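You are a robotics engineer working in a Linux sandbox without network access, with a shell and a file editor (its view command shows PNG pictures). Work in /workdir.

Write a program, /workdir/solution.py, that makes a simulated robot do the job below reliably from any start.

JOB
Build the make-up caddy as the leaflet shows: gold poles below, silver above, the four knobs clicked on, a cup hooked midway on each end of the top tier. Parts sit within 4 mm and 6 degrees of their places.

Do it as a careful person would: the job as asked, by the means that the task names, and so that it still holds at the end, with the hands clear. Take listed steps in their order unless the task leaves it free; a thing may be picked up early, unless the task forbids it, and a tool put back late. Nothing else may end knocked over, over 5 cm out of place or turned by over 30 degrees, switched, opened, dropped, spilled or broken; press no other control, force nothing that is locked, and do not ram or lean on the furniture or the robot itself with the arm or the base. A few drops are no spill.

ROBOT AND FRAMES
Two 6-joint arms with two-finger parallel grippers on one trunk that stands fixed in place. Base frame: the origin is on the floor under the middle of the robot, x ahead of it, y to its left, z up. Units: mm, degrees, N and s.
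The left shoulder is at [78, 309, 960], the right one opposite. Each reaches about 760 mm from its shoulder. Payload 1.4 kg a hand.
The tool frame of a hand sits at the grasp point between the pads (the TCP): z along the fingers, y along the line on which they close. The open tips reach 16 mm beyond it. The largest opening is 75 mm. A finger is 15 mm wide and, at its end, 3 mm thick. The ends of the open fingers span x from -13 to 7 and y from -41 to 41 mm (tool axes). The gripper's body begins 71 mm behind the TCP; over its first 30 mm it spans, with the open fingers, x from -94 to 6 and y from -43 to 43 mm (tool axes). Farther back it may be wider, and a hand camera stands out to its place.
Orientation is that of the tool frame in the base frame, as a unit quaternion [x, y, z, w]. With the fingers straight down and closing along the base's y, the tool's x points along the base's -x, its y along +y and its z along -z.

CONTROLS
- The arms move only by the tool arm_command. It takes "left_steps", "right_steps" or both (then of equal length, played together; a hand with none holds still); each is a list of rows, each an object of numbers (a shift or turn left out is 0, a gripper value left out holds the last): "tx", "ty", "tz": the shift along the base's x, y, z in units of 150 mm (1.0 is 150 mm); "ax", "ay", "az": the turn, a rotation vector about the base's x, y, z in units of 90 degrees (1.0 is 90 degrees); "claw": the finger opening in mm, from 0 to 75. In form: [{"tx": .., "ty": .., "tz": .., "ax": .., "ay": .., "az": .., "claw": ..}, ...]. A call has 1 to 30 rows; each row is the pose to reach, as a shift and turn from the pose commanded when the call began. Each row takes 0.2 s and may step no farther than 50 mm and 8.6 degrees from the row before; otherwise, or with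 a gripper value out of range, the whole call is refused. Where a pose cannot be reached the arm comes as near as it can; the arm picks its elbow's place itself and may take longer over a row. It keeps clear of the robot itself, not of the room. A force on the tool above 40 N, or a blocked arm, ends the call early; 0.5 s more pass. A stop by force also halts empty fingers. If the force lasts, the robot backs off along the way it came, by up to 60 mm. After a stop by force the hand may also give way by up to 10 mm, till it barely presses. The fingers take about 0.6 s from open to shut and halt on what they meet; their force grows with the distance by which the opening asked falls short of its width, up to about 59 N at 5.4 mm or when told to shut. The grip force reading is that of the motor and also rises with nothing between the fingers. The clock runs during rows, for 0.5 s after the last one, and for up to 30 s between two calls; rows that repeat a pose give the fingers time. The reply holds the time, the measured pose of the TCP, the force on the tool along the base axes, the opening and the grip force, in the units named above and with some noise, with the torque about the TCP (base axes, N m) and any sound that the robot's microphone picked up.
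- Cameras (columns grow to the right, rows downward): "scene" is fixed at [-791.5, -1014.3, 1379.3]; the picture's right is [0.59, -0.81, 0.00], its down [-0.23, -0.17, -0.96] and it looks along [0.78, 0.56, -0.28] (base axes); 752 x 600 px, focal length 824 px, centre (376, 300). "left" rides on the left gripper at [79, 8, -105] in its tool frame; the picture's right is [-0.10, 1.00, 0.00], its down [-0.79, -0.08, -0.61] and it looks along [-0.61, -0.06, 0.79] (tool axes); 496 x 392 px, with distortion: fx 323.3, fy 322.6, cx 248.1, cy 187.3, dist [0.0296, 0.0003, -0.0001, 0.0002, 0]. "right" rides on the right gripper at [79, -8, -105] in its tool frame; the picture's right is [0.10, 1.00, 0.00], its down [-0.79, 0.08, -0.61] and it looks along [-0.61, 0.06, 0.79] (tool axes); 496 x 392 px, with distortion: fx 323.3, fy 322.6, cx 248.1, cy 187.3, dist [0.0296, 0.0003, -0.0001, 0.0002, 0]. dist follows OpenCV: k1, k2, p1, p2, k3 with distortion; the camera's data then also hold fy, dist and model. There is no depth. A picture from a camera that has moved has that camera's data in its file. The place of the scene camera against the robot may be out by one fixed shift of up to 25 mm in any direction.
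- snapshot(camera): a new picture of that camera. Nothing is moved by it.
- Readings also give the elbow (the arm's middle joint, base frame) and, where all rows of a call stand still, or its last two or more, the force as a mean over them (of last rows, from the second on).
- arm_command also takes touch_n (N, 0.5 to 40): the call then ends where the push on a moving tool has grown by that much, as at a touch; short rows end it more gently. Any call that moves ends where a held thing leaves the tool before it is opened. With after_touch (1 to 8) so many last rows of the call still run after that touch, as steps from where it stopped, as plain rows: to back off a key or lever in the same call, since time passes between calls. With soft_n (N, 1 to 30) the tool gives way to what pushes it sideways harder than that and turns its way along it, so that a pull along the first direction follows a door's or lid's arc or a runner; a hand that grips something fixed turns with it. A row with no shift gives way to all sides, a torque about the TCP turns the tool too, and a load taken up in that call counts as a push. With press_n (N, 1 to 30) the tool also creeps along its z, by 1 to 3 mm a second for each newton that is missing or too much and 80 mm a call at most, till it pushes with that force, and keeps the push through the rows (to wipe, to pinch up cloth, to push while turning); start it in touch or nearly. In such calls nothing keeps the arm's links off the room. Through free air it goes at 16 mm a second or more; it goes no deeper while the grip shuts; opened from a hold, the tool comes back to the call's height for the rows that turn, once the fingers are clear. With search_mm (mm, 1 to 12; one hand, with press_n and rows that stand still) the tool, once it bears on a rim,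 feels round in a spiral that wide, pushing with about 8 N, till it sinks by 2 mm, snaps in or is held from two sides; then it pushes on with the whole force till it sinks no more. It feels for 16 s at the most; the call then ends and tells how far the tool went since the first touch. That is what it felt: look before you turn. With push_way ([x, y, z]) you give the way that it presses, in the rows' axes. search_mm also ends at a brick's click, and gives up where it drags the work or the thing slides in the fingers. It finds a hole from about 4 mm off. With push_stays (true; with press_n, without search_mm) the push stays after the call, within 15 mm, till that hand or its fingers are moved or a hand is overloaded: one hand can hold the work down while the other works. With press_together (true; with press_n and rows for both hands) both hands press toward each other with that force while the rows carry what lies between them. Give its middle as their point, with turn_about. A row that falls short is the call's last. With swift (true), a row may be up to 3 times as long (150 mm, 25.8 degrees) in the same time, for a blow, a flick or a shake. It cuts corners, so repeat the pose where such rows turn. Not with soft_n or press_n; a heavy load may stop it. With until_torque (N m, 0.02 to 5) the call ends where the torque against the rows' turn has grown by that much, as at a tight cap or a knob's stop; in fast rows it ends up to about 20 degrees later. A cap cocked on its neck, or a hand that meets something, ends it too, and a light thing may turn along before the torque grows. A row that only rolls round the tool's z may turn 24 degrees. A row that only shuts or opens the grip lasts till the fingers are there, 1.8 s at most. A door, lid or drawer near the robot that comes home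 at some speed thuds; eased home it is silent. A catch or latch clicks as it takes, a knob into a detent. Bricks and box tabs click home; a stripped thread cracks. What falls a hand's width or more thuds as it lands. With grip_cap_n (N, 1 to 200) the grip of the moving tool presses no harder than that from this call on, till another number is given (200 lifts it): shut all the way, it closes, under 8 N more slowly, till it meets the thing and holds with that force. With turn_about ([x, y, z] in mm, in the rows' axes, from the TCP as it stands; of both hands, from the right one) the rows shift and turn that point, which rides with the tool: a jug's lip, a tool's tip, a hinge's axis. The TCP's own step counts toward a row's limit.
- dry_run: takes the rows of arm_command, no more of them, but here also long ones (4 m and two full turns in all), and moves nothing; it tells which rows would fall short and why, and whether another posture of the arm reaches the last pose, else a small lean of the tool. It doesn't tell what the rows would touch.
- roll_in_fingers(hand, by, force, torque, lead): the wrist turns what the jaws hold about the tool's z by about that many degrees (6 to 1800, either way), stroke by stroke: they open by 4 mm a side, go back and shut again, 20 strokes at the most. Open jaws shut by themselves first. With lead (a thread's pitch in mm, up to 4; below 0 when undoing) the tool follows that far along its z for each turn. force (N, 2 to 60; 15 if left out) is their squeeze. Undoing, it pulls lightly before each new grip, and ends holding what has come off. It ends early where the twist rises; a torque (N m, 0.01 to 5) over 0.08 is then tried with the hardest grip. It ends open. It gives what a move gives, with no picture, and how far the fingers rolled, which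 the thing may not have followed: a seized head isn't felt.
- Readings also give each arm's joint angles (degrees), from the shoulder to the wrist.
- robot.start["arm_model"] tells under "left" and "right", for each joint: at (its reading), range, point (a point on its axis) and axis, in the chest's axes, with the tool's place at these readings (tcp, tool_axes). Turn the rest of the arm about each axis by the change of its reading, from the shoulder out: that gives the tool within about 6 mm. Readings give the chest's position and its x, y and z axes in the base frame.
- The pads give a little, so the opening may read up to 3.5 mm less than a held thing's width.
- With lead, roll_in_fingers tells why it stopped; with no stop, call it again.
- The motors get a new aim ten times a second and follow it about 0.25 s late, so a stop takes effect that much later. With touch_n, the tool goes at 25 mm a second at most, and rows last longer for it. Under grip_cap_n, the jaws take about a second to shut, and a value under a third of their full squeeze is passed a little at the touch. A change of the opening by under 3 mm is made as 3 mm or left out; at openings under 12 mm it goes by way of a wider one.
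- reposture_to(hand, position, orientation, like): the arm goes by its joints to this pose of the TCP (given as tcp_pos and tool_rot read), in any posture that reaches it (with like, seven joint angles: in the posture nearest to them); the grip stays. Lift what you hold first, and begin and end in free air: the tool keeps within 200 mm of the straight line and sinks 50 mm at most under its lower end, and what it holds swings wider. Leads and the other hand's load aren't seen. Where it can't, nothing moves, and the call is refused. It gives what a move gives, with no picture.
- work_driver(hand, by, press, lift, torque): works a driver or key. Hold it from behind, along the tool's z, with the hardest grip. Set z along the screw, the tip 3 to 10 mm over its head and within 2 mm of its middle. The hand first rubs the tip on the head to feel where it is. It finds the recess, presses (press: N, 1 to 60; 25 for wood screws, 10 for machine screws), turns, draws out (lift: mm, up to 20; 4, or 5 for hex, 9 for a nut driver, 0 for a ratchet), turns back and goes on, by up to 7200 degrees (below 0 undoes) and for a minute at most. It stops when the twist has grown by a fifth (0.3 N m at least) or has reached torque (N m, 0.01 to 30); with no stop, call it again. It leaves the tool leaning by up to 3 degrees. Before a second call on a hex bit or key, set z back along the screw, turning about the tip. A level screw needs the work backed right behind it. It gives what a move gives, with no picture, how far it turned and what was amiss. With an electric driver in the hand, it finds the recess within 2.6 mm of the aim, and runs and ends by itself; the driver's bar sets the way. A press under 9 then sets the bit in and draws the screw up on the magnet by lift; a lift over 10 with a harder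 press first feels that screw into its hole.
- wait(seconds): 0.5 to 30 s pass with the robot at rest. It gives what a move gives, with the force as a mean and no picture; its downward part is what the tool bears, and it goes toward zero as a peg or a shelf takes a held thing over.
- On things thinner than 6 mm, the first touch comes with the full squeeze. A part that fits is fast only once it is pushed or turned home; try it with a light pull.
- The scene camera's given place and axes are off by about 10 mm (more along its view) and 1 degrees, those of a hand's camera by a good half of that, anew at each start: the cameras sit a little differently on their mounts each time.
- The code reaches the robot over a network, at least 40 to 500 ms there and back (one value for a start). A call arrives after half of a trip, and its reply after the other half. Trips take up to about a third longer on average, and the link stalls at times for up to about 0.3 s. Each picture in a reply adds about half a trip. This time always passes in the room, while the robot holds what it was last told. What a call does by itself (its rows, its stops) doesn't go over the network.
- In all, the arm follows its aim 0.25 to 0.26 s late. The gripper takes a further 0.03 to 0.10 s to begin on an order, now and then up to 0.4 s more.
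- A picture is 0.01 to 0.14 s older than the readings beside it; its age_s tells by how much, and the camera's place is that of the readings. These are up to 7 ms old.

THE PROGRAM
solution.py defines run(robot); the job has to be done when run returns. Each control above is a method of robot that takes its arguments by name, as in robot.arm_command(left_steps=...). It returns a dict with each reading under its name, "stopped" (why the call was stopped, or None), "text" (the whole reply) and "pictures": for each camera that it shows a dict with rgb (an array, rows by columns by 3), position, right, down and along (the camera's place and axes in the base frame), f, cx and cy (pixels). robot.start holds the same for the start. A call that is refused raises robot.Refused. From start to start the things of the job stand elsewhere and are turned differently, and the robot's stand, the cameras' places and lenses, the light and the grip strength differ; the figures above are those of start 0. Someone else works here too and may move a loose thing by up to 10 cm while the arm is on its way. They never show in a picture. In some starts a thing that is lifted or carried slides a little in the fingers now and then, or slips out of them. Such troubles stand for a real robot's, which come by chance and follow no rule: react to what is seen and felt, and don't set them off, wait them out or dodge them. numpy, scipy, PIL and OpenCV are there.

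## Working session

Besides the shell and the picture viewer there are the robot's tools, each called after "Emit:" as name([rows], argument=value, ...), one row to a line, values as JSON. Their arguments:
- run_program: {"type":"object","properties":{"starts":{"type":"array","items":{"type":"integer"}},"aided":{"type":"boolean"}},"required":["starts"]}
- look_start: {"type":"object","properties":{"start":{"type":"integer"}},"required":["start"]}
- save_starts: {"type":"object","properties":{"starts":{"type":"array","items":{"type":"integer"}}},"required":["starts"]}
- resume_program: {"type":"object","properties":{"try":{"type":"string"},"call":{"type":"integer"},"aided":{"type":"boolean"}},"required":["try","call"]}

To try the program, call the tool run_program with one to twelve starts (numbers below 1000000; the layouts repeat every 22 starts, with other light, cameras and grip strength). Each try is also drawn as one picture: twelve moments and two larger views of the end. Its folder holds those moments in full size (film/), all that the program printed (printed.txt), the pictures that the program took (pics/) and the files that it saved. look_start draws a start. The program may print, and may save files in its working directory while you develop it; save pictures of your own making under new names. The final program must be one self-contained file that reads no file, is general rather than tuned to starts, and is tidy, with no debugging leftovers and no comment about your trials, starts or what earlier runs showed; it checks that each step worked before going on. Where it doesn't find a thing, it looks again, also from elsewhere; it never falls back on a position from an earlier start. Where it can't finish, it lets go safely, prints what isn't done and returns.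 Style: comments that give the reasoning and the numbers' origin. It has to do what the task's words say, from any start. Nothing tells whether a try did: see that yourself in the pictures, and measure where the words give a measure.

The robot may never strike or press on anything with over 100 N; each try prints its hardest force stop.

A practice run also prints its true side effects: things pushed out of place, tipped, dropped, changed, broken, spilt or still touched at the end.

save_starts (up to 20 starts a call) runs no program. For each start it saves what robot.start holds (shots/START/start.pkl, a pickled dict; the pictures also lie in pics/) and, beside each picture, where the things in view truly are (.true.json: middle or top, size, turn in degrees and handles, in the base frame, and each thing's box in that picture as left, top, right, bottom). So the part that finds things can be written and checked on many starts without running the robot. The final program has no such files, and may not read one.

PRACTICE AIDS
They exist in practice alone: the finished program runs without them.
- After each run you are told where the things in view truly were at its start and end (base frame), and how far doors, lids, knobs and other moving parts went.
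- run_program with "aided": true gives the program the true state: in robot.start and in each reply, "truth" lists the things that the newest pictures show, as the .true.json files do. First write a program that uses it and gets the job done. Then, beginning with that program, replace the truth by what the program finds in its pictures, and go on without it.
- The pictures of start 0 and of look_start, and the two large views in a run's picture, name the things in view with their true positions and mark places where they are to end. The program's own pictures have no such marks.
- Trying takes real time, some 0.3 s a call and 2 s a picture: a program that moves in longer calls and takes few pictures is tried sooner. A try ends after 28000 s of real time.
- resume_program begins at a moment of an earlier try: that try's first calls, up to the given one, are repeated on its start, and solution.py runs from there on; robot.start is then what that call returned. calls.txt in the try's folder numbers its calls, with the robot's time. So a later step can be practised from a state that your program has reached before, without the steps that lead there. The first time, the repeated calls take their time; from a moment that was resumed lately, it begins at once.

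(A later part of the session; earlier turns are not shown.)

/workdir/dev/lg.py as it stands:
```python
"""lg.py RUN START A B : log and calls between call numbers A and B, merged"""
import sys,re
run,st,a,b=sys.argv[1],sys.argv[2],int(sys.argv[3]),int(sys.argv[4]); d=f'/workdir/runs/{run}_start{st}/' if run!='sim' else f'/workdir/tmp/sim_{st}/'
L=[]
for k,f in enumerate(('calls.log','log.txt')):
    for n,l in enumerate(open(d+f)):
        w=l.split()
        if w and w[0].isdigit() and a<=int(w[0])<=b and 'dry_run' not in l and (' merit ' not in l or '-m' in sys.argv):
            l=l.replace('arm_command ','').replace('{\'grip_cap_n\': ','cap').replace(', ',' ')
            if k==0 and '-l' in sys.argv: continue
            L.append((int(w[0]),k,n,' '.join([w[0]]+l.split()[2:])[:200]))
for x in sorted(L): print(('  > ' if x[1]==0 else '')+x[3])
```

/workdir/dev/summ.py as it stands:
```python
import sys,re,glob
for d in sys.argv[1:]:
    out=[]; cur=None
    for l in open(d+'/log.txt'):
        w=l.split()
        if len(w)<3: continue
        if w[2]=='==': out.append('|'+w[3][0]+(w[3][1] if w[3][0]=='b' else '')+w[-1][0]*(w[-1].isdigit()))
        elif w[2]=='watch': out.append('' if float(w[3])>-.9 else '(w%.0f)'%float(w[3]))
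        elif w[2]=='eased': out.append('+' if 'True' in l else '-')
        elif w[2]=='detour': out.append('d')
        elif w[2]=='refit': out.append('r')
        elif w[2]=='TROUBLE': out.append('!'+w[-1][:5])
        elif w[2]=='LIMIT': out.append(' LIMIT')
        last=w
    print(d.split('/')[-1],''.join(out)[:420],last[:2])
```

```bash
cd /workdir; python3 dev/summ.py runs/016_start*; for n in 23 25 26 29 15 32 34; do echo "--$n"; grep TROUBLE runs/016_start$n/log.txt | cut -c1-120; done; grep -h "fingers" runs/016_start*/log.txt | cut -c1-130; cat runs/016_start15/stops.log | cut -c1-600
```

```text
016_start15 |badrddr!one|bad!hand LIMIT ['200', '275']
016_start23 |baddrr!moved|bar!moved|bad!was|bad|g1+|g2+|g3+|g4+|l+|s1+|s2+|s3+|s4+|u+|k1r-+|k2--+|k3+|k4dr!finge|k4d+|c1r+|c2+ ['1084', '1219']
016_start25 |bad!was|baddr|g1+|g2--+|g3+|g4+|l+|s1+|s2+|s3+|s4+|u+|k1rr+|k2+|k3rr+|k4dr+|c1drrr+|c2rrr-!was|c2rrr-rr-rrrr-!wasr|c2dr!cupr|c2r!cupr|c2r!cupr|c2!cupr|c2rrrrr-!wasr|c2rrr-!wasd ['1511', '2091']
016_start26 |badr!cup|badr!one!hand|bad|g1+|g2+|g3+|g4+|l-+|s1+|s2+|s3+|s4+|u+|k1+|k2r!was|k2+|k3+|k4dr+|c1d!place|c1d!place|c1d!place|c1d!place|c1d!place|c1d!place|c1d!place|c1d!place|c2rr+ ['1099', '1321']
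016_start29 |bad!arm|bad!arm|bad!arm|bad!arm|ba|g1d+|g2+|g3+|g4+|l+|s1+|s2+|s3+|s4+|u!was|u!was|ur!home|ur!home|urrr!itsel|udr+|k1+|k2+|k3r--r--!home|k3----!home|k3dr+|k4+|c1+|c2+ ['1355', '1847']
016_start32 |ba|g1+|g2+|g3+|g4r+|l+|s1+|s2+|s3+|s4+|ur-+|k1+|k2r+|k3+|k4d!was|k4d+|c1r+|c2r+ ['955', '1094']
016_start34 |bad|g1+|g2+|g3+|g4+|l+|s1+|s2+|s3+|s4+|u+|k1!hand|k1+|k2r!moved|k2r!moved|k2+|k3d+|k4d+|c1drr+|c2rrr+ ['1038', '1193']
016_start5 |baddd|g1+|g2r+|g3r+|g4r+|l+|s1+|s2r+|s3+|s4+|u+|k1r+|k2r-+|k3r+|k4+|c1r+|c2d+ ['1028', '1269']
--23
144 187 TROUBLE base the base has moved
149 192 TROUBLE base the base has moved
163 212 TROUBLE base the knob is not where it was
904 1022 TROUBLE knob 4 the knob has shifted in the fingers
--25
80 143 TROUBLE base the cup is not where it was
1013 1355 TROUBLE cup 2 the tier is not where it was
1130 1502 TROUBLE cup 2 the tier is not where it was
1176 1578 TROUBLE cup 2 the hand does not get down to the cup
1214 1635 TROUBLE cup 2 the hand does not get down to the cup
1248 1687 TROUBLE cup 2 the hand does not get down to the cup
1288 1748 TROUBLE cup 2 the grip missed the cup
1364 1848 TROUBLE cup 2 the tier is not where it was
1438 1965 TROUBLE cup 2 the tier is not where it was
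--26
91 125 TROUBLE base the hand does not get down to the cup
129 172 TROUBLE base the left arm was stopped: stopped in row 5 (left hand): the held thing left the tool; the commanded
144 184 TROUBLE base the cup slipped out of the left hand
809 957 TROUBLE knob 2 the knob is not where it was
1018 1218 TROUBLE cup 1 no grasp brings the cup to its place
1019 1218 TROUBLE cup 1 no grasp brings the cup to its place
1020 1218 TROUBLE cup 1 no grasp brings the cup to its place
1021 1218 TROUBLE cup 1 no grasp brings the cup to its place
1022 1218 TROUBLE cup 1 no grasp brings the cup to its place
1023 1218 TROUBLE cup 1 no grasp brings the cup to its place
1024 1218 TROUBLE cup 1 no grasp brings the cup to its place
1025 1218 TROUBLE cup 1 no grasp brings the cup to its place
--29
66 103 TROUBLE base there is no free way for the right arm
71 108 TROUBLE base there is no free way for the right arm
76 114 TROUBLE base there is no free way for the right arm
81 119 TROUBLE base there is no free way for the right arm
590 755 TROUBLE upper tier the tier is not where it was
624 805 TROUBLE upper tier the tier is not where it was
687 898 TROUBLE upper tier the tier does not go home
705 917 TROUBLE upper tier the tier does not go home
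739 958 TROUBLE upper tier the left arm was held back from the robot itself
1008 1356 TROUBLE knob 3 the knob does not go home
1119 1488 TROUBLE knob 3 the knob does not go home
--15
125 177 TROUBLE base the left arm was stopped: stopped in row 2 (left hand): the force on the tool passed its limit at 4
200 275 TROUBLE base the base slipped out of the right hand
--32
740 823 TROUBLE knob 4 the knob is not where it was
--34
615 712 TROUBLE knob 1 the knob slipped out of the right hand
687 799 TROUBLE knob 2 the knob has moved
696 809 TROUBLE knob 2 the knob has moved
6 6 fingers left (0.93 0.94 0.93 0.93 0.95 0.93 0.96) [-1.5 3.1 8.8 0.2 0.4 0.3]
12 12 fingers right (0.82 0.74 0.82 0.64 0.86 0.27 0.87) [-2.2 1.3 -3.4 0.2 0.1 -0.1]
6 6 fingers left (0.87 0.85 0.87 0.82 0.90 0.87 0.90) [-6.9 -5.7 1.6 -0.3 0.7 -0.1]
12 12 fingers right (0.92 0.33 0.29 0.34 0.93 0.92 0.95) [-18.8 -1.4 15.3 -0.1 0.5 0.4]
904 1022 TROUBLE knob 4 the knob has shifted in the fingers
6 7 fingers left (0.90 0.90 0.90 0.89 0.91 0.90 0.92) [-9.6 -2.3 13.3 0.2 0.7 -0.2]
12 14 fingers right (0.91 0.90 0.91 0.87 0.30 0.27 0.33) [9.1 6.1 0.9 0.4 0.4 0.0]
6 6 fingers left (0.91 0.91 0.91 0.90 0.92 0.91 0.94) [-0.7 -0.1 8.0 0.1 -0.2 0.2]
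12 12 fingers right (0.88 0.47 0.37 0.35 0.91 0.35 0.91) [-11.3 1.7 6.1 -0.2 -0.2 0.1]
6 7 fingers left (0.94 0.93 0.94 0.92 0.95 0.94 0.96) [-2.7 2.8 9.9 -0.4 0.3 0.0]
12 15 fingers right (0.92 0.92 0.92 0.91 0.94 0.92 0.95) [-0.7 -4.0 6.6 -0.3 0.3 -0.0]
6 7 fingers left (0.93 0.93 0.93 0.91 0.95 0.93 0.95) [-7.2 -3.9 13.4 0.3 0.3 0.2]
12 13 fingers right (0.92 0.91 0.92 0.90 0.94 0.24 0.94) [-5.3 3.9 8.5 -0.2 0.3 0.1]
6 6 fingers left (0.90 0.87 0.27 0.85 0.91 0.90 0.91) [0.8 -9.2 0.7 0.4 0.4 -0.1]
12 12 fingers right (0.90 0.89 0.90 0.88 0.92 0.90 0.94) [3.8 -1.2 3.1 0.3 0.2 0.2]
6 6 fingers left (0.90 0.87 0.90 0.86 0.91 0.90 0.91) [-3.2 -4.2 5.0 -0.4 0.2 -0.6]
12 14 fingers right (0.90 0.88 0.90 0.88 0.90 0.15 0.91) [10.7 1.7 3.9 -0.1 0.5 0.1]
time_s: 176.8
left_tcp_pos: [326.1, -16.9, 780.4]
left_tool_rot: [0.306, 0.815, -0.195, 0.452]
left_ft_force: [-8.5, 5.0, 10.1]
left_wrist_torque: [0.23, -0.06, 0.21]
left_gripper_width: 34.6
left_grasp_force: 0.0
left_joint angles: [52.1, 32.0, 0.0, 145.4, -56.1, 97.1, 7.0]
left_elbow: [157.9, 174.0, 1183.9]
right_tcp_pos: [486.2, -432.1, 814.7]
right_tool_rot: [-0.483, 0.873, 0.061, 0.037]
right_ft_force: [0.0, -0.5, 0.1]
right_wrist_torque: [0.03, -0.02, 0.05]
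right_gripper_width: 35.0
right_grasp_force: 0.1
right_joint angles: [-14.8, 50.4, 0.0, 69.3, 62.0, 82.1, -72.8]
right_elbow: [276.1, -357.0, 1127.9]
left joints allow a turn about the tool's z of: [80.0, -110.0]
chest position: [-0.4, 0.1, 960.1]
chest axes: [[1.0, 0.0, 0.0003], [0.0, 1.0, -0.0001], [-0.0003, 0.0001, 1.0]]
stops so far: 1, the hardest at 47 N
stopped in row 2 (left hand): the force on the tool passed its limit at 47 N (the readings are from after the stop); the commanded pose is now the measured one
time_s: 275.4
left_tcp_pos: [274.5, 429.0, 1006.4]
left_tool_rot: [-0.178, 0.984, 0.0, -0.002]
left_ft_force: [-0.3, -0.4, -0.5]
left_wrist_torque: [0.0, 0.01, -0.01]
left_gripper_width: 74.6
left_grasp_force: 0.0
left_joint angles: [-29.5, 5.1, 0.0, 93.3, 81.8, 90.0, -9.0]
left_elbow: [98.2, 320.9, 1223.1]
right_tcp_pos: [554.4, -15.7, 855.2]
right_tool_rot: [-0.328, 0.884, 0.119, 0.311]
right_ft_force: [-0.3, -0.6, -1.0]
right_wrist_torque: [0.01, -0.01, -0.02]
right_gripper_width: 0.0
right_grasp_force: 42.6
right_joint angles: [28.2, 47.1, 0.0, 72.5, 22.2, 81.9, -9.7]
right_elbow: [247.9, -199.0, 1140.1]
right joints allow a turn about the tool's z of: [130.0, -110.0]
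chest position: [-0.1, -0.0, 960.1]
chest axes: [[1.0, 0.0, 0.0], [0.0, 1.0, 0.0], [0.0, 0.0, 1.0]]
stops so far: 1, the hardest at 47 N
stopped in row 2 (right hand): the held thing left the tool; the commanded pose is now the measured one
```

```bash
cd /workdir/dev; grep -n "== cup" ../runs/016_start25/log.txt | head -3; python3 lg.py 016 25 935 1013 | cut -c1-150
```

```text
808:885 1196 == cup 1
886:964 1293 == cup 2
980:1042 1399 == cup 2
935 look ((cup 0.74) (tier 0.83))
935 hover [-2.3 -0.4 -2.0 -0.7 0.7 -0.4]
  > 936 left 3 [2.2 2.0 -12.0 -0.0 0.4 0.5] [422.8 143.3 1005.0] F [-1.8 0.8 -0.6] w 2.1 50.3
  > 937 left 3 [2.0 -1.4 -12.0 -0.3 -0.3 -0.4] [424.7 141.9 993.0] F [-0.1 -0.1 1.3] w 2.1 51.1
  > 938 left 1 [0.1 0.0 -4.7 -0.1 0.1 -0.3] [426.0 142.5 988.0] F [-1.0 0.7 -1.2] w 2.1 50.9
940 look ((cup 0.69) (tier 0.85))
940 watched 31.00 175.92
940 gap 12 [0.6 8.6 26.1 -0.1 -0.3 -0.2] [-0.2 -0.9 0.4 0.0 -0.3 -0.3]
  > 941 left 2 [-0.7 -6.7 -9.0 0.1 0.3 0.2] [423.2 135.7 979.6] F [0.5 1.0 0.5] w 2.1 51.4
  > 942 left 1 [2.2 -0.0 -0.3 -0.1 -0.3 0.3] [426.1 135.8 978.8] F [-0.1 -0.2 -0.1] w 2.1 51.2
944 refit cup 0.50 182 0.58 178 1.90 13.55
944 look ((cup 0.57) (tier 0.82))
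944 watched 20.00 165.00
944 gap 3 [1.9 2.4 16.6 0.2 -2.1 -0.7] [1.3 0.3 0.1 0.3 -2.2 -0.6]
  > 945 left 1 [-0.9 -0.3 0.2 -0.2 2.2 0.6] [427.2 135.3 979.7] F [-1.6 0.3 -1.0] w 2.1 51.2
  > 946 left 1 [-2.0 0.2 -0.5 -0.3 0.3 -0.5] [425.6 135.8 978.6] F [1.6 -0.3 -0.3] w 2.1 51.1
948 kept cup 0.58 182 0.58 181 1.57 0.45
948 look ((cup 0.58) (tier 0.82))
948 watched 23.00 166.68
948 gap 3 [-0.4 1.8 15.4 -0.1 -0.0 0.1] [-0.9 -0.5 -1.0 -0.2 -0.0 -0.2]
  > 949 left 1 [0.4 0.1 1.7 0.1 0.0 -0.1] [425.3 136.0 978.5] F [-0.2 0.3 -1.9] w 2.1 51.0
  > 950 left 1 [0.5 -0.3 1.3 0.1 -0.1 -0.2] [426.3 135.2 981.1] F [-0.1 -0.3 -0.6] w 2.1 51.1
952 kept cup 0.58 180 0.60 183 1.55 4.25
952 look ((cup 0.57) (tier 0.81))
952 watched 22.00 174.98
952 gap 3 [0.7 1.3 18.7 -0.2 -0.2 -0.1] [0.2 -0.2 0.4 -0.2 -0.1 -0.1]
  > 953 left 1 [-0.8 0.5 -1.6 0.2 0.2 0.1] [425.3 135.3 979.6] F [1.0 0.0 -0.2] w 2.1 51.0
  > 954 left 2 [0.3 0.4 -5.0 0.1 -0.1 0.1] [424.6 136.6 974.8] F [0.7 -0.9 0.6] w 2.1 51.2
954 push [-0.9 1.0 -4.8 -0.1 0.2 0.0] 977.40 [0.7 -0.9 0.6] 0.17
  > 955 left 2 [0.9 -1.0 -4.9 0.1 -0.2 -0.0] [425.7 135.0 970.4] F [-0.2 -0.1 0.4] w 2.1 51.1
955 push [0.3 -0.6 -4.5 -0.1 0.1 -0.1] 972.97 [-0.2 -0.1 0.4] 0.71
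  > 956 left 2 [-0.2 -0.0 -5.0 0.1 -0.1 0.1] [425.1 134.8 964.8] F [0.6 -1.0 0.6] w 2.1 50.8
956 push [-0.3 -0.1 -5.7 -0.1 -0.1 -0.1] 967.33 [0.6 -1.0 0.6] 0.08
  > 957 left 2 [0.4 -1.2 -5.0 0.1 0.1 0.1] [427.5 132.8 963.2] F [-0.6 0.8 1.4] w 2.1 51.2
957 push [2.1 -0.8 -1.7 -0.2 -0.5 0.1] 965.66 [-0.6 0.8 1.4] 3.47
  > 958 left 2 [-2.1 0.8 -5.0 0.2 0.5 -0.1] [430.4 131.9 962.1] F [-0.1 0.9 5.2] w 2.1 51.2
958 push [5.0 -1.6 -1.3 -0.5 -1.6 0.2] 964.43 [-0.1 0.9 5.2] 7.35
  > 959 left 2 [0.8 -0.6 9.2 -0.5 -0.3 -0.1] [426.2 134.7 964.7] F [0.1 -0.2 -0.4] w 2.1 51.1
959 eased [1.0 1.2 1.9 0.1 0.0 0.2] [0.1 -0.2 -0.4] True
  > 960 left 3 [0.0 0.0 0.0 0.0 0.0 0.0] 20.0 cap200} [425.4 133.8 964.5] F [-0.5 0.3 0.4] w 19.9 0.1
  > 961 left 5 [0.4 0.3 48.4 0.0 -0.0 0.0] [426.1 133.7 1011.1] F [-0.1 -0.3 -1.5] w 19.9 0.1
963 kept cup 0.79 146 0.80 142 0.71 2.15
963 look ((cup 0.77))
963 seated [0.9 -0.5 -0.8 -2.7 0.1 -1.0]
964 done cup 1 cpu 238.14
964 == cup 2
964 direct (2.10) right
  > 965 right 3 [0.0 0.0 0.0 0.0 0.0 0.0] 64.0 cap200} [422.4 4.4 1061.2] F [-1.5 -1.5 -0.5] w 64.0 0.1
  > 967 right 17 [71.8 -232.2 -235.0 6.2 -21.2 -94.2] [495.3 -226.9 825.6] F [0.1 0.1 1.5] w 64.0 0.0
968 look ((cup 0.61))
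968 pick cup [2.3 0.4 -0.0 0.1 -0.0 -0.4]
  > 969 right 3 [2.7 0.1 -12.0 0.5 -0.4 -0.4] [497.1 -227.3 813.2] F [-1.8 -0.4 -0.1] w 64.0 0.2
  > 970 right 3 [0.7 0.6 -12.0 0.2 -0.3 -0.1] [499.2 -227.0 801.9] F [0.3 -0.2 0.5] w 64.0 0.1
  > 971 right 1 [-1.5 0.3 -4.1 0.1 0.0 -0.0] [497.0 -227.3 798.1] F [-0.6 -0.3 0.7] w 64.0 0.1
972 look ((cup 0.78))
972 pick cup [2.4 0.4 0.0 0.1 0.0 -0.0]
  > 973 right 3 [1.1 -0.2 -12.0 0.3 0.2 0.4] [497.2 -227.8 785.8] F [-0.5 0.0 -0.1] w 64.0 0.0
  > 974 right 2 [0.5 0.4 -10.1 -0.0 0.0 0.2] [498.8 -227.1 776.4] F [0.1 -0.3 1.3] w 64.0 0.1
  > 975 right 1 [-1.1 -0.3 -0.7 -0.1 0.4 0.0] [497.7 -227.4 775.4] F [0.8 -0.3 -0.7] w 64.0 0.0
975 at [-0.0 0.0 0.3 -0.2 -0.1 0.0] [0.8 -0.3 -0.7]
  > 976 right 3 [0.0 0.0 0.0 0.0 0.0 0.0] 0.0 cap20} [497.5 -227.3 774.9] F [0.1 -0.6 -0.4] w 44.1 18.0
976 width 44.10 44.40
  > 977 right 5 [0.4 -0.1 50.8 0.0 0.0 -0.0] [497.8 -228.1 823.8] F [-0.4 -0.6 -0.9] w 44.1 18.0
978 look ((cup 0.74))
978 held [-1.1 -0.3 -0.8 -0.7 -2.2 1.2] 44.10
978 watch -0.07 235 [-201.1 82.0 129.3] False
  > 980 left 7 [-88.0 -203.4 41.2 -8.1 9.0 -16.3] [337.7 -69.3 1054.6] F [-0.9 2.2 -1.2] w 19.9 0.0
  > 981 left 3 [0.0 0.0 0.0 0.0 0.0 0.0] 75.0 cap200} [337.4 -70.0 1054.8] F [0.3 -0.1 -0.3] w 74.9 0.1
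982 look ((tier 0.68))
  > 984 right 23 [-57.7 102.7 173.2 2.3 2.5 117.5] [441.5 -125.8 1000.0] F [-1.0 0.1 0.1] w 44.1 18.6
986 kept cup 0.57 139 0.55 138 1.29 -3.33
986 look ((cup 0.56) (tier 0.75))
986 hover [-0.4 -0.3 -1.1 -0.8 -1.8 1.3]
  > 987 right 3 [-4.0 3.9 -12.0 0.6 -0.1 -0.2] [436.4 -122.2 984.9] F [1.7 0.1 0.0] w 44.1 18.6
  > 988 right 2 [1.1 0.2 -10.8 0.5 -0.3 -0.3] [437.5 -121.2 976.6] F [0.0 0.8 1.0] w 44.1 18.4
  > 989 right 1 [0.1 -0.8 -2.5 -0.4 0.1 -0.2] [436.6 -121.8 972.7] F [1.1 -0.6 -0.1] w 44.1 18.3
991 look ((cup 0.59) (tier 0.67))
991 watched 22.95 148.80
991 gap 12 [-0.5 -7.6 23.5 0.5 0.1 0.2] [0.0 1.0 -1.1 0.3 -0.1 0.4]
  > 992 right 2 [0.6 5.7 -6.6 -0.6 -0.1 -0.2] [437.7 -116.3 967.2] F [-1.4 0.2 -0.6] w 44.1 18.8
  > 993 right 1 [-0.3 0.5 -1.4 -0.2 0.1 -0.3] [437.2 -115.6 964.2] F [1.7 -0.2 -0.4] w 44.1 18.1
995 refit base 0.55 585 0.77 593 3.30 121.05
995 look ((cup 0.55) (tier 0.60))
995 watched 13.67 124.93
995 gap 3 [0.3 -6.3 14.7 0.9 -0.1 -0.1] [0.5 -4.6 -0.7 0.8 -0.3 0.0]
  > 996 right 1 [-0.1 4.6 2.3 -0.9 0.1 0.1] [437.6 -112.1 965.5] F [-0.5 -1.5 -0.9] w 44.1 18.4
  > 997 right 1 [-0.4 0.9 0.9 0.3 -0.0 0.2] [437.4 -111.7 965.8] F [0.5 -1.0 -0.3] w 44.1 17.6
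999 refit base 0.52 559 0.79 580 3.09 151.23
999 look ((cup 0.65) (tier 0.67))
999 watched 21.00 143.70
999 gap 3 [0.2 -7.1 15.7 0.5 -0.2 0.3] [-0.1 -4.5 -0.7 0.7 -0.4 0.3]
  > 1000 right 1 [0.1 5.2 1.3 -0.5 0.2 -0.3] [436.7 -108.8 966.9] F [-1.6 -3.3 -1.6] w 44.1 18.5
  > 1001 right 1 [0.8 2.2 -0.0 0.4 -0.3 0.1] [436.9 -107.2 967.4] F [-1.4 -3.5 0.7] w 44.1 18.0
1003 refit base 0.35 578 0.76 580 3.20 236.05
1003 look ((cup 0.68) (tier 0.69))
1003 watched 21.00 129.74
1003 gap 3 [-0.2 -6.9 16.0 0.2 -0.0 0.1] [0.4 -4.1 -1.5 0.6 -0.3 0.2]
  > 1004 right 1 [0.4 4.9 1.0 -0.2 -0.0 -0.1] [437.4 -102.6 968.4] F [-1.0 -3.0 1.2] w 44.1 18.4
  > 1005 right 2 [0.0 0.4 -5.0 -0.3 -0.1 -0.3] [438.3 -101.7 964.4] F [-0.1 -4.2 2.2] w 44.1 18.2
1005 push [0.8 0.5 -3.9 0.0 -0.4 -0.2] 968.64 [-0.1 -4.2 2.2] 1.03
  > 1006 right 2 [-0.8 -0.5 -4.9 -0.0 0.4 0.2] [437.9 -102.0 960.8] F [1.0 -3.4 0.4] w 44.1 18.5
1006 push [0.4 0.2 -3.6 -0.0 -0.3 -0.2] 965.06 [1.0 -3.4 0.4] 2.34
  > 1007 right 2 [-0.4 -0.2 -4.9 0.0 0.3 0.2] [437.0 -101.8 954.8] F [0.1 -3.2 1.1] w 44.1 18.4
1007 push [-0.5 0.4 -6.0 -0.0 -0.2 -0.2] 959.06 [0.1 -3.2 1.1] 1.25
  > 1008 right 2 [0.3 1.6 -5.0 0.0 0.2 0.2] [437.3 -100.9 950.7] F [0.3 -4.9 0.9] w 44.1 18.2
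1008 push [-0.0 -0.6 -4.1 -0.1 0.3 0.1] 954.92 [0.3 -4.9 0.9] 2.12
  > 1009 right 2 [0.0 0.7 -5.0 0.1 -0.3 -0.1] [437.6 -100.2 945.1] F [0.4 -4.2 1.8] w 44.1 18.5
1009 push [0.3 0.1 -5.5 -0.1 -0.0 0.2] 949.37 [0.4 -4.2 1.8] 1.57
  > 1010 right 1 [0.8 0.4 1.8 -0.2 -0.6 -0.5] [438.0 -100.2 944.5] F [0.9 -2.7 -0.8] w 44.1 17.9
1010 eased [0.6 0.0 -6.7 -0.0 0.0 -0.3] [0.9 -2.7 -0.8] False
1010 missed [0.6 0.0 -6.7 -0.0 0.0 -0.3] [0.9 -2.7 -0.8]
  > 1011 right 3 [0.3 -0.1 34.7 0.0 -0.0 0.0] [438.4 -99.0 976.5] F [0.7 -2.4 -1.3] w 44.1 17.8
1013 kept base 0.39 618 0.41 610 0.82 14.04
1013 look ((cup 0.72) (tier 0.16))
1013 TROUBLE cup 2 the tier is not where it was
```

```bash
cd /workdir; wc -l dev/src/*.py; cat dev/src/10_geometry.py dev/src/20_shapes.py
```

```text
   175 dev/src/10_geometry.py
   172 dev/src/20_shapes.py
   105 dev/src/30_filter.py
   247 dev/src/40_vision.py
   166 dev/src/50_finding.py
   102 dev/src/60_arm.py
   319 dev/src/70_planning.py
   380 dev/src/80_bench.py
   526 dev/src/90_job.py
  2192 total
"""Builds the three-tier make-up caddy with two soft arms and their hand cameras.

The arms' readings are centimetres off at the fingertips, and the fits are tighter than a
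millimetre. So everything is done by sight: outlines of known parts are matched to the edges in
the hand cameras' pictures, and one Kalman filter holds the parts' poses together with the errors
of the arms. While one hand fits a part, the other watches from the side.

Units are mm and degrees. A pose is a 4 x 4 matrix; most functions also take stacks of them.
"""
import collections
import copy
import functools
import itertools
import math

import cv2
import numpy as np
from scipy.sparse.csgraph import dijkstra
from scipy.spatial import cKDTree
from scipy.spatial.transform import Rotation

X, Y, Z = 0, 1, 2


# ---------------------------------------------------------------------------------------- poses

def shift(x=0.0, y=0.0, z=0.0):
    x, y, z = np.broadcast_arrays(x, y, z)
    T = np.tile(np.eye(4), x.shape + (1, 1))
    T[..., X, 3], T[..., Y, 3], T[..., Z, 3] = x, y, z
    return T


def turn(axis, degrees):
    a, i, j = np.radians(degrees), (axis + 1) % 3, (axis + 2) % 3
    T = np.tile(np.eye(4), np.shape(a) + (1, 1))
    T[..., i, i] = T[..., j, j] = np.cos(a)
    T[..., j, i], T[..., i, j] = np.sin(a), -np.sin(a)
    return T


def pose(axes, place):
    """The pose with these (nearly) square axes as its columns."""
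    u, _, v = np.linalg.svd(axes)
    T = shift(*place)
    T[:3, :3] = u @ v
    return T


def inverse(T):
    out = np.array(T)
    out[..., :3, :3] = np.swapaxes(T[..., :3, :3], -1, -2)
    out[..., :3, 3:] = -out[..., :3, :3] @ T[..., :3, 3:]
    return out


def apply(T, points):
    points = np.asarray(points, float)
    place = T[..., None, :3, 3] if points.ndim > 1 else T[..., :3, 3]
    return points @ np.swapaxes(T[..., :3, :3], -1, -2) + place


def twist(v):
    """The pose for a shift v[:3] and a rotation vector v[3:]."""
    T = shift(*v[:3])
    T[:3, :3] = cv2.Rodrigues(np.radians(np.asarray(v[3:], float)))[0]
    return T


def untwist(T):
    return np.r_[T[:3, 3], Rotation.from_matrix(T[:3, :3]).as_rotvec(degrees=True)]


def step_between(A, B):
    """The shift and the turn about A's origin that lead from A to B, in the outer axes."""
    return np.r_[B[:3, 3] - A[:3, 3], untwist(B @ inverse(A))[3:]]


def stepped(A, step):
    T = twist(np.r_[0, 0, 0, step[3:]]) @ A
    T[:3, 3] = A[:3, 3] + step[:3]
    return T


def adjoint(T):
    """Carries a small twist from T's own frame to the outer one."""
    R, out = T[:3, :3], np.zeros((6, 6))
    out[:3, :3] = out[3:, 3:] = R
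    out[:3, 3:] = np.radians(cross(T[:3, 3], R.T).T)
    return out


def cross(a, b):
    return a[..., [Y, Z, X]] * b[..., [Z, X, Y]] - a[..., [Z, X, Y]] * b[..., [Y, Z, X]]


def norm(v):
    return np.sqrt((v * v).sum(-1))


def unit(v):
    return v / (norm(v)[..., None] + 1e-9)


def grid(*ranges):
    """Every combination of the values, as one flat array for each range."""
    return [a.ravel() for a in np.meshgrid(*ranges, indexing="ij")]


# ------------------------------------------------------------------------------ the arms' build

# Lengths and ranges from robot.start["arm_model"]. The joints are counted so that both arms obey
# the same formulas: yaw, shoulder, elbow, wrist pitch, wrist side, roll.
SIDES = {"left": 1, "right": -1}
UPPER_ARM, FOREARM, ELBOW_BEND, WRIST, HAND, TCP_OFFSET = 264.0, 252.24, 13.76, 74.0, 166.3, 44.0
JOINT_AXES = (Z, Y, Y, Y, X, Z)
JOINT_LOW = np.array([-148, -88, ELBOW_BEND + 12, -88, -88, -118])   # the elbow never quite straight
JOINT_HIGH = np.array([148, 118, 175, 88, 88, 118])
DOWN = turn(Y, 180)
FLANGE_TO_TOOL = shift(-TCP_OFFSET, 0, -HAND) @ DOWN


def shoulder(side):
    return np.array([60.0, 300.0 * side, 960.0])


def link_steps(side, q):
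    """From each joint's frame to the next."""
    q = np.moveaxis(q, -1, 0)
    return [shift(*shoulder(side)) @ turn(Z, q[0]),
            shift(x=20) @ turn(Y, q[1]),
            shift(z=UPPER_ARM) @ turn(Y, q[2] - ELBOW_BEND),
            shift(z=FOREARM) @ turn(Y, q[3] + ELBOW_BEND - 180),
            shift(z=-WRIST) @ turn(X, q[4]),
            turn(Z, q[5])]


def link_frames(side, q):
    """The six joints' frames, and the tool's as the last."""
    return list(itertools.accumulate(link_steps(side, q) + [FLANGE_TO_TOOL], np.matmul))


def forward(side, q):
    return link_frames(side, q)[-1]


def backward(side, T):
    """The joints for a tool pose, elbow up. Out of reach, the elbow comes out straight."""
    flange = T @ inverse(FLANGE_TO_TOOL)
    x, y, z = np.moveaxis(flange[..., :3, 3] - shoulder(side), -1, 0)
    yaw = np.degrees(np.arctan2(y, x))
    M = turn(Z, -yaw) @ flange
    pitch = np.arctan2(M[..., 0, 2], M[..., 2, 2])
    out, up = np.hypot(x, y) - 20 + WRIST * np.sin(pitch), z + WRIST * np.cos(pitch)
    cosine = (out ** 2 + up ** 2 - UPPER_ARM ** 2 - FOREARM ** 2) / (2 * UPPER_ARM * FOREARM)
    elbow = np.arccos(np.clip(cosine, -1, 1))
    lean = np.arctan2(out, up) - np.arctan2(FOREARM * np.sin(elbow), UPPER_ARM + FOREARM * np.cos(elbow))
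    rest = np.degrees([lean, elbow, pitch - lean - elbow, np.arcsin(np.clip(-M[..., 1, 2], -1, 1)),
                       np.arctan2(M[..., 1, 0], M[..., 1, 1])])
    return np.stack([yaw, *rest], -1) + [0, 0, ELBOW_BEND, 180 - ELBOW_BEND, 0, 0]


def joint_margin(q):
    return np.minimum(q - JOINT_LOW, JOINT_HIGH - q).min(-1)


def pointing(heading, tilt):
    """Fingers that close level, tilted from straight down toward the heading, camera behind."""
    return turn(Z, heading) @ turn(Y, -np.asarray(tilt)) @ DOWN


def camera_mount(side):
    """The hand camera in the tool frame, as the task gives it."""
    axes = [[-0.0974 * side, 0.9952, 0], [-0.787, -0.077 * side, -0.612], [-0.609, -0.0598 * side, 0.7907]]
    return pose(np.transpose(axes), [79.3, 7.9 * side, -104.6])
# --------------------------------------------------------------------------------------- shapes

OUTLINE, BORE, CREASE = 1, 2, 3     # how an edge shows: against the background, dark inside, anyhow


class Shape:
    """A mesh of lofts. A loft is a list of (ring of points, how that ring shows as an edge); it runs
    from the underside outward, up and inward, so that all faces look out."""

    def __init__(self, *lofts):
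        points, faces, edges = [], [], []
        for loft in lofts:
            n, first_point, first_face = len(loft[0][0]), len(points), len(faces)
            for ring, _ in loft:
                points.extend(ring)
            for k, i in itertools.product(range(len(loft) - 1), range(n)):
                j, p, f = (i + 1) % n, first_point + k * n, first_face + k * n
                faces.append([p + i, p + j, p + n + j, p + n + i])
                edges.append([p + j, p + n + j, f + i, f + j, 0])
                if k:
                    edges.append([p + i, p + j, f + i, f - n + i, loft[k][1]])
        self.points, self.faces, self.edges = np.array(points), np.array(faces), np.array(edges)
        corners = self.points[self.faces]
        self.normals = cross(corners[:, 2] - corners[:, 0], corners[:, 3] - corners[:, 1])
        self.face_middles = corners.mean(1)
        self.middle = (self.points.min(0) + self.points.max(0)) / 2
        self.radius = norm(self.points - self.middle).max()

    def facing(self, eye):
        return ((eye - self.face_middles) * self.normals).sum(1) > 0

    def skin(self, spacing):
        """Points all over the surface, about this far apart."""
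        cloud = []
        for a, b, c, d in self.points[self.faces]:
            u, v = (np.linspace(0, 1, int(2 * length / spacing) + 2)
                    for length in (max(norm(b - a), norm(c - d)), max(norm(d - a), norm(c - b))))
            u, v = (w[:, None] for w in grid(u, v))
            cloud.append((a * (1 - u) + b * u) * (1 - v) + (d * (1 - u) + c * u) * v)
        cloud = np.concatenate(cloud)
        return cloud[np.unique(np.round(cloud / spacing), axis=0, return_index=True)[1]]


def round_loft(profile, at=(0, 0), n=20):
    """From (radius, height[, edge]) rows. The polygon is widened to the circle's mean radius."""
    a, widen = np.arange(n) * 2 * np.pi / n, 2 / (1 + math.cos(math.pi / n))
    ring = np.c_[np.cos(a), np.sin(a), np.zeros(n)] * widen
    return [(ring * max(r, 0.001) + [*at, z], sum(edge)) for r, z, *edge in profile]


def square_loft(half_x, half_y, radius, profile, at=(0, 0)):
    """A rectangle with round corners, from (inset, height[, edge]) rows; it is capped at both ends."""
    a = np.pi / 2 * np.add(*grid(range(4), np.linspace(0, 1, 4)))
    signs = np.repeat([(1, 1), (-1, 1), (-1, -1), (1, -1)], 4, axis=0)
    rings = []
    for inset, z, *edge in profile:
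        r = max(radius - inset, 0.01)
        xy = signs * [half_x - inset - r, half_y - inset - r] + r * np.c_[np.cos(a), np.sin(a)]
        rings.append((np.c_[xy + at, np.full(16, z)], sum(edge)))
    return capped(rings)


def capped(rings):
    first, last = ((r.mean(0) + 0.001 * (r - r.mean(0)), 0) for r in (rings[0][0], rings[-1][0]))
    return [first, *rings, last]


def box(x, y, z):
    """The eight corners for three (from, to) pairs."""
    return np.array(list(itertools.product(x, y, z)), float)


# ---------------------------------------------------------------------------------------- parts

# All sizes were measured by fitting these shapes to close pictures of the kit.
TRAY_X, TRAY_Y, WALL = 100.0, 60.0, 2.0                 # half sizes of the base and the tiers
CORNERS = [(88.0, 48.0), (-88.0, 48.0), (-88.0, -48.0), (88.0, -48.0)]   # the poles' axes
BASE_RIM, SOCKET_TOP, SOCKET_FLOOR, TIER_RIM, BOSS_TOP = 42.0, 40.5, 21.0, 25.5, 12.5
POLE_RADIUS, PIN_RADIUS = 7.0, 3.8
GOLD_SHOULDER, GOLD_TIP, SILVER_SHOULDER, SILVER_TIP = 89.0, 118.0, 65.3, 87.0
BALL_RADIUS, BALL_HEIGHT, STEM_RADIUS = 10.5, 25.5, 7.7
CUP_X, CUP_Y, CUP_RIM, HOOK_X, HOOK_TOP, LIP_END = 17.0, 22.2, 42.0, 25.1, 44.5, 28.0
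MAT_X, MAT_Y, MAT_THICKNESS, MAT_TOP = 160.0, 380.0, 9.0, 754.0
ROW_X, ROW_YS = -115.0, (189.0, 241.0, 293.0, 345.0)    # on the mat: gold poles in holders, silver ones opposite
PEG_YS = (75.0, 25.0, -25.0, -75.0, *(-y for y in ROW_YS))      # four bare pegs, and those under the silver poles


def tray_shape(bottom, rim, boss):
    walls = square_loft(TRAY_X, TRAY_Y, 8, [(3, bottom), (0.9, bottom + 0.9), (0, bottom + 3), (0, rim),
                                            (WALL, rim), (WALL, bottom + 2)])
    return Shape(walls, *(round_loft([(0, bottom + 2), *boss, (0, boss[-1][1])], at, 16) for at in CORNERS))


def pole_shape(shoulder_height, tip):
    return Shape(round_loft([(0, 0), (POLE_RADIUS, 0), (POLE_RADIUS, shoulder_height, CREASE),
                             (PIN_RADIUS, shoulder_height), (PIN_RADIUS, tip - 2.3), (1.4, tip), (0, tip)]))


def knob_shape():
    arc = np.linspace(-math.acos(STEM_RADIUS / BALL_RADIUS), np.pi / 2, 12)
    ball = [(BALL_RADIUS * math.cos(a), BALL_HEIGHT + BALL_RADIUS * math.sin(a)) for a in arc]
    return Shape(round_loft([(0, 12), (4.2, 12), (4.2, 0, BORE), (STEM_RADIUS, 0), *ball]))


def cup_shape():
    """The hook is on the +x side: a plate on the rim, and a lip that hangs from it."""
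    return Shape(square_loft(CUP_X, CUP_Y, 5, [(1, 0), (0, 1), (0, CUP_RIM), (2.8, CUP_RIM), (2.8, 2)]),
                 square_loft(5.3, 18.4, 0.5, [(0, CUP_RIM), (0, HOOK_TOP)], (HOOK_X - 5.3, 0)),
                 square_loft(1.0, 18.4, 0.5, [(0, LIP_END), (0, CUP_RIM)], (HOOK_X - 1, 0)))


# A finger's cross sections in the tool frame: z, then x of its front and back, then y of its
# inner and outer face counted from the pad.
FINGER = np.array([(-62, 5, -75, 4, 24), (-45, 5, -63.7, 3.3, 22.7), (-9.4, 5.4, -30.5, 0.8, 7.6),
                   (16, 6.5, -7.2, -0.2, 2.4)])


def finger_shape(side):
    rings = [np.array([[front, side * outer, z], [back, side * outer, z], [back, side * inner, z],
                       [front, side * inner, z]])[::side] for z, front, back, inner, outer in FINGER]
    return Shape(capped([(ring, 0) for ring in rings]))


class Kind:
    """What all parts of one sort share. `colour` weighs red, green and blue so that the part stands out."""

    def __init__(self, name, shape, colour=None):
        self.name, self.shape, self.colour = name, shape, colour
        self.skin = shape.skin(2.5 if shape.radius < 200 else 100)


PINK, GOLDEN, GREEN, DARK = (1.5, -2.0, 0.5), (0.9, 0.4, -1.3), (-1.6, 1.6, 0.0), (-0.4, -0.4, -0.4)
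BASE = Kind("base", tray_shape(15.5, BASE_RIM, [(10, 17.5), (10, 41), (8, 41), (6.9, 39.2, BORE), (6.9, 21)]), PINK)
TIER = Kind("tier", tray_shape(0, TIER_RIM, [(8, 2), (8, BOSS_TOP), (3.9, BOSS_TOP, BORE), (3.9, 2.5)]))
GOLD = Kind("gold pole", pole_shape(GOLD_SHOULDER, GOLD_TIP), GOLDEN)
SILVER = Kind("silver pole", pole_shape(SILVER_SHOULDER, SILVER_TIP))
KNOB = Kind("knob", knob_shape(), PINK)
CUP = Kind("cup", cup_shape(), PINK)
MAT = Kind("mat", Shape(square_loft(MAT_X, MAT_Y, 0.1, [(0, -0.1), (0, 0)])), GREEN)
HOLDER = Kind("holder", Shape(round_loft([(0, 0), (12.7, 0), (12.7, 18), (0, 18)])), GOLDEN)
PEG = Kind("peg", Shape(round_loft([(0, 0), (3.8, 0), (3.8, 8), (0, 8)])), GOLDEN)
FINGERS = {side: Kind("finger", finger_shape(side), DARK) for side in (1, -1)}
BALL = unit(np.random.default_rng(0).normal(size=(100, 3)))         # points all over a unit sphere
BASE.skin = np.concatenate([BASE.skin] + [8 * BALL + [x, y, 8] for x, y in CORNERS])    # its grey feet


def arm_blocks(side, width):
    """Convex blocks that cover an arm, as (index into link_frames, corners)."""
    blocks = [(6, box((-94, 8), (-55, 55), (-101, -59))), (6, box((-80, -8), (-36, 36), (-190, -101))),
              (6, box((70, 100), (9 * side - 16, 9 * side + 16), (-134, -103))),
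              (6, box((-8, 75), (-15, 15), (-130, -108))),
              (3, box((-35, 75), (-35, 35), (-110, 30))), (2, box((-35, 75), (-35, 35), (-30, FOREARM))),
              (1, box((-35, 35), (-40, 40), (0, UPPER_ARM + 35))), (0, box((-50, 55), (-50, 50), (-110, 40)))]
    for s, k in itertools.product((1, -1), range(3)):
        blocks.append((6, FINGERS[s].shape.points[4 * k + 4:4 * k + 12] + [0, s * width / 2, 0]))
    return blocks


@functools.cache
def arm_balls(side, width):
    """Balls that fill an arm, as rows of (index into link_frames, x, y, z, radius)."""
    balls = [(6, x, y, -82, 21) for x in (-73, -43, -14) for y in (-28, 0, 28)]
    balls += [(6, 85, 9 * side + y, -119, 12) for y in (-7, 7)] + [(6, x, 6 * side, -119, 11) for x in (10, 28, 46, 64)]
    balls += [(6, -44, 0, -125, 36), (6, -44, 0, -165, 36), (3, 0, 0, 0, 45), (3, 0, 0, -70, 42), (3, 45, 0, -70, 42)]
    balls += [(2, -45 * (1 - k / 4), 0, FOREARM * k / 5, 45) for k in range(5)]
    balls += [(1, 0, 0, UPPER_ARM * k / 4, 50) for k in (2, 3, 4)]
    for z in (14.5, 11, 6, 0, -8, -18, -30, -44, -56):
        front, back, inner, outer = (np.interp(z, FINGER[:, 0], FINGER[:, k]) for k in range(1, 5))
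        r = max(1.5, (outer - inner) / 2)
        for x, s in zip(*grid(np.linspace(front - r, back + r, 4 if z > -20 else 5), (1, -1))):
            balls.append((6, x, s * (width / 2 + inner + r), z, r))
    return np.array(balls)
```

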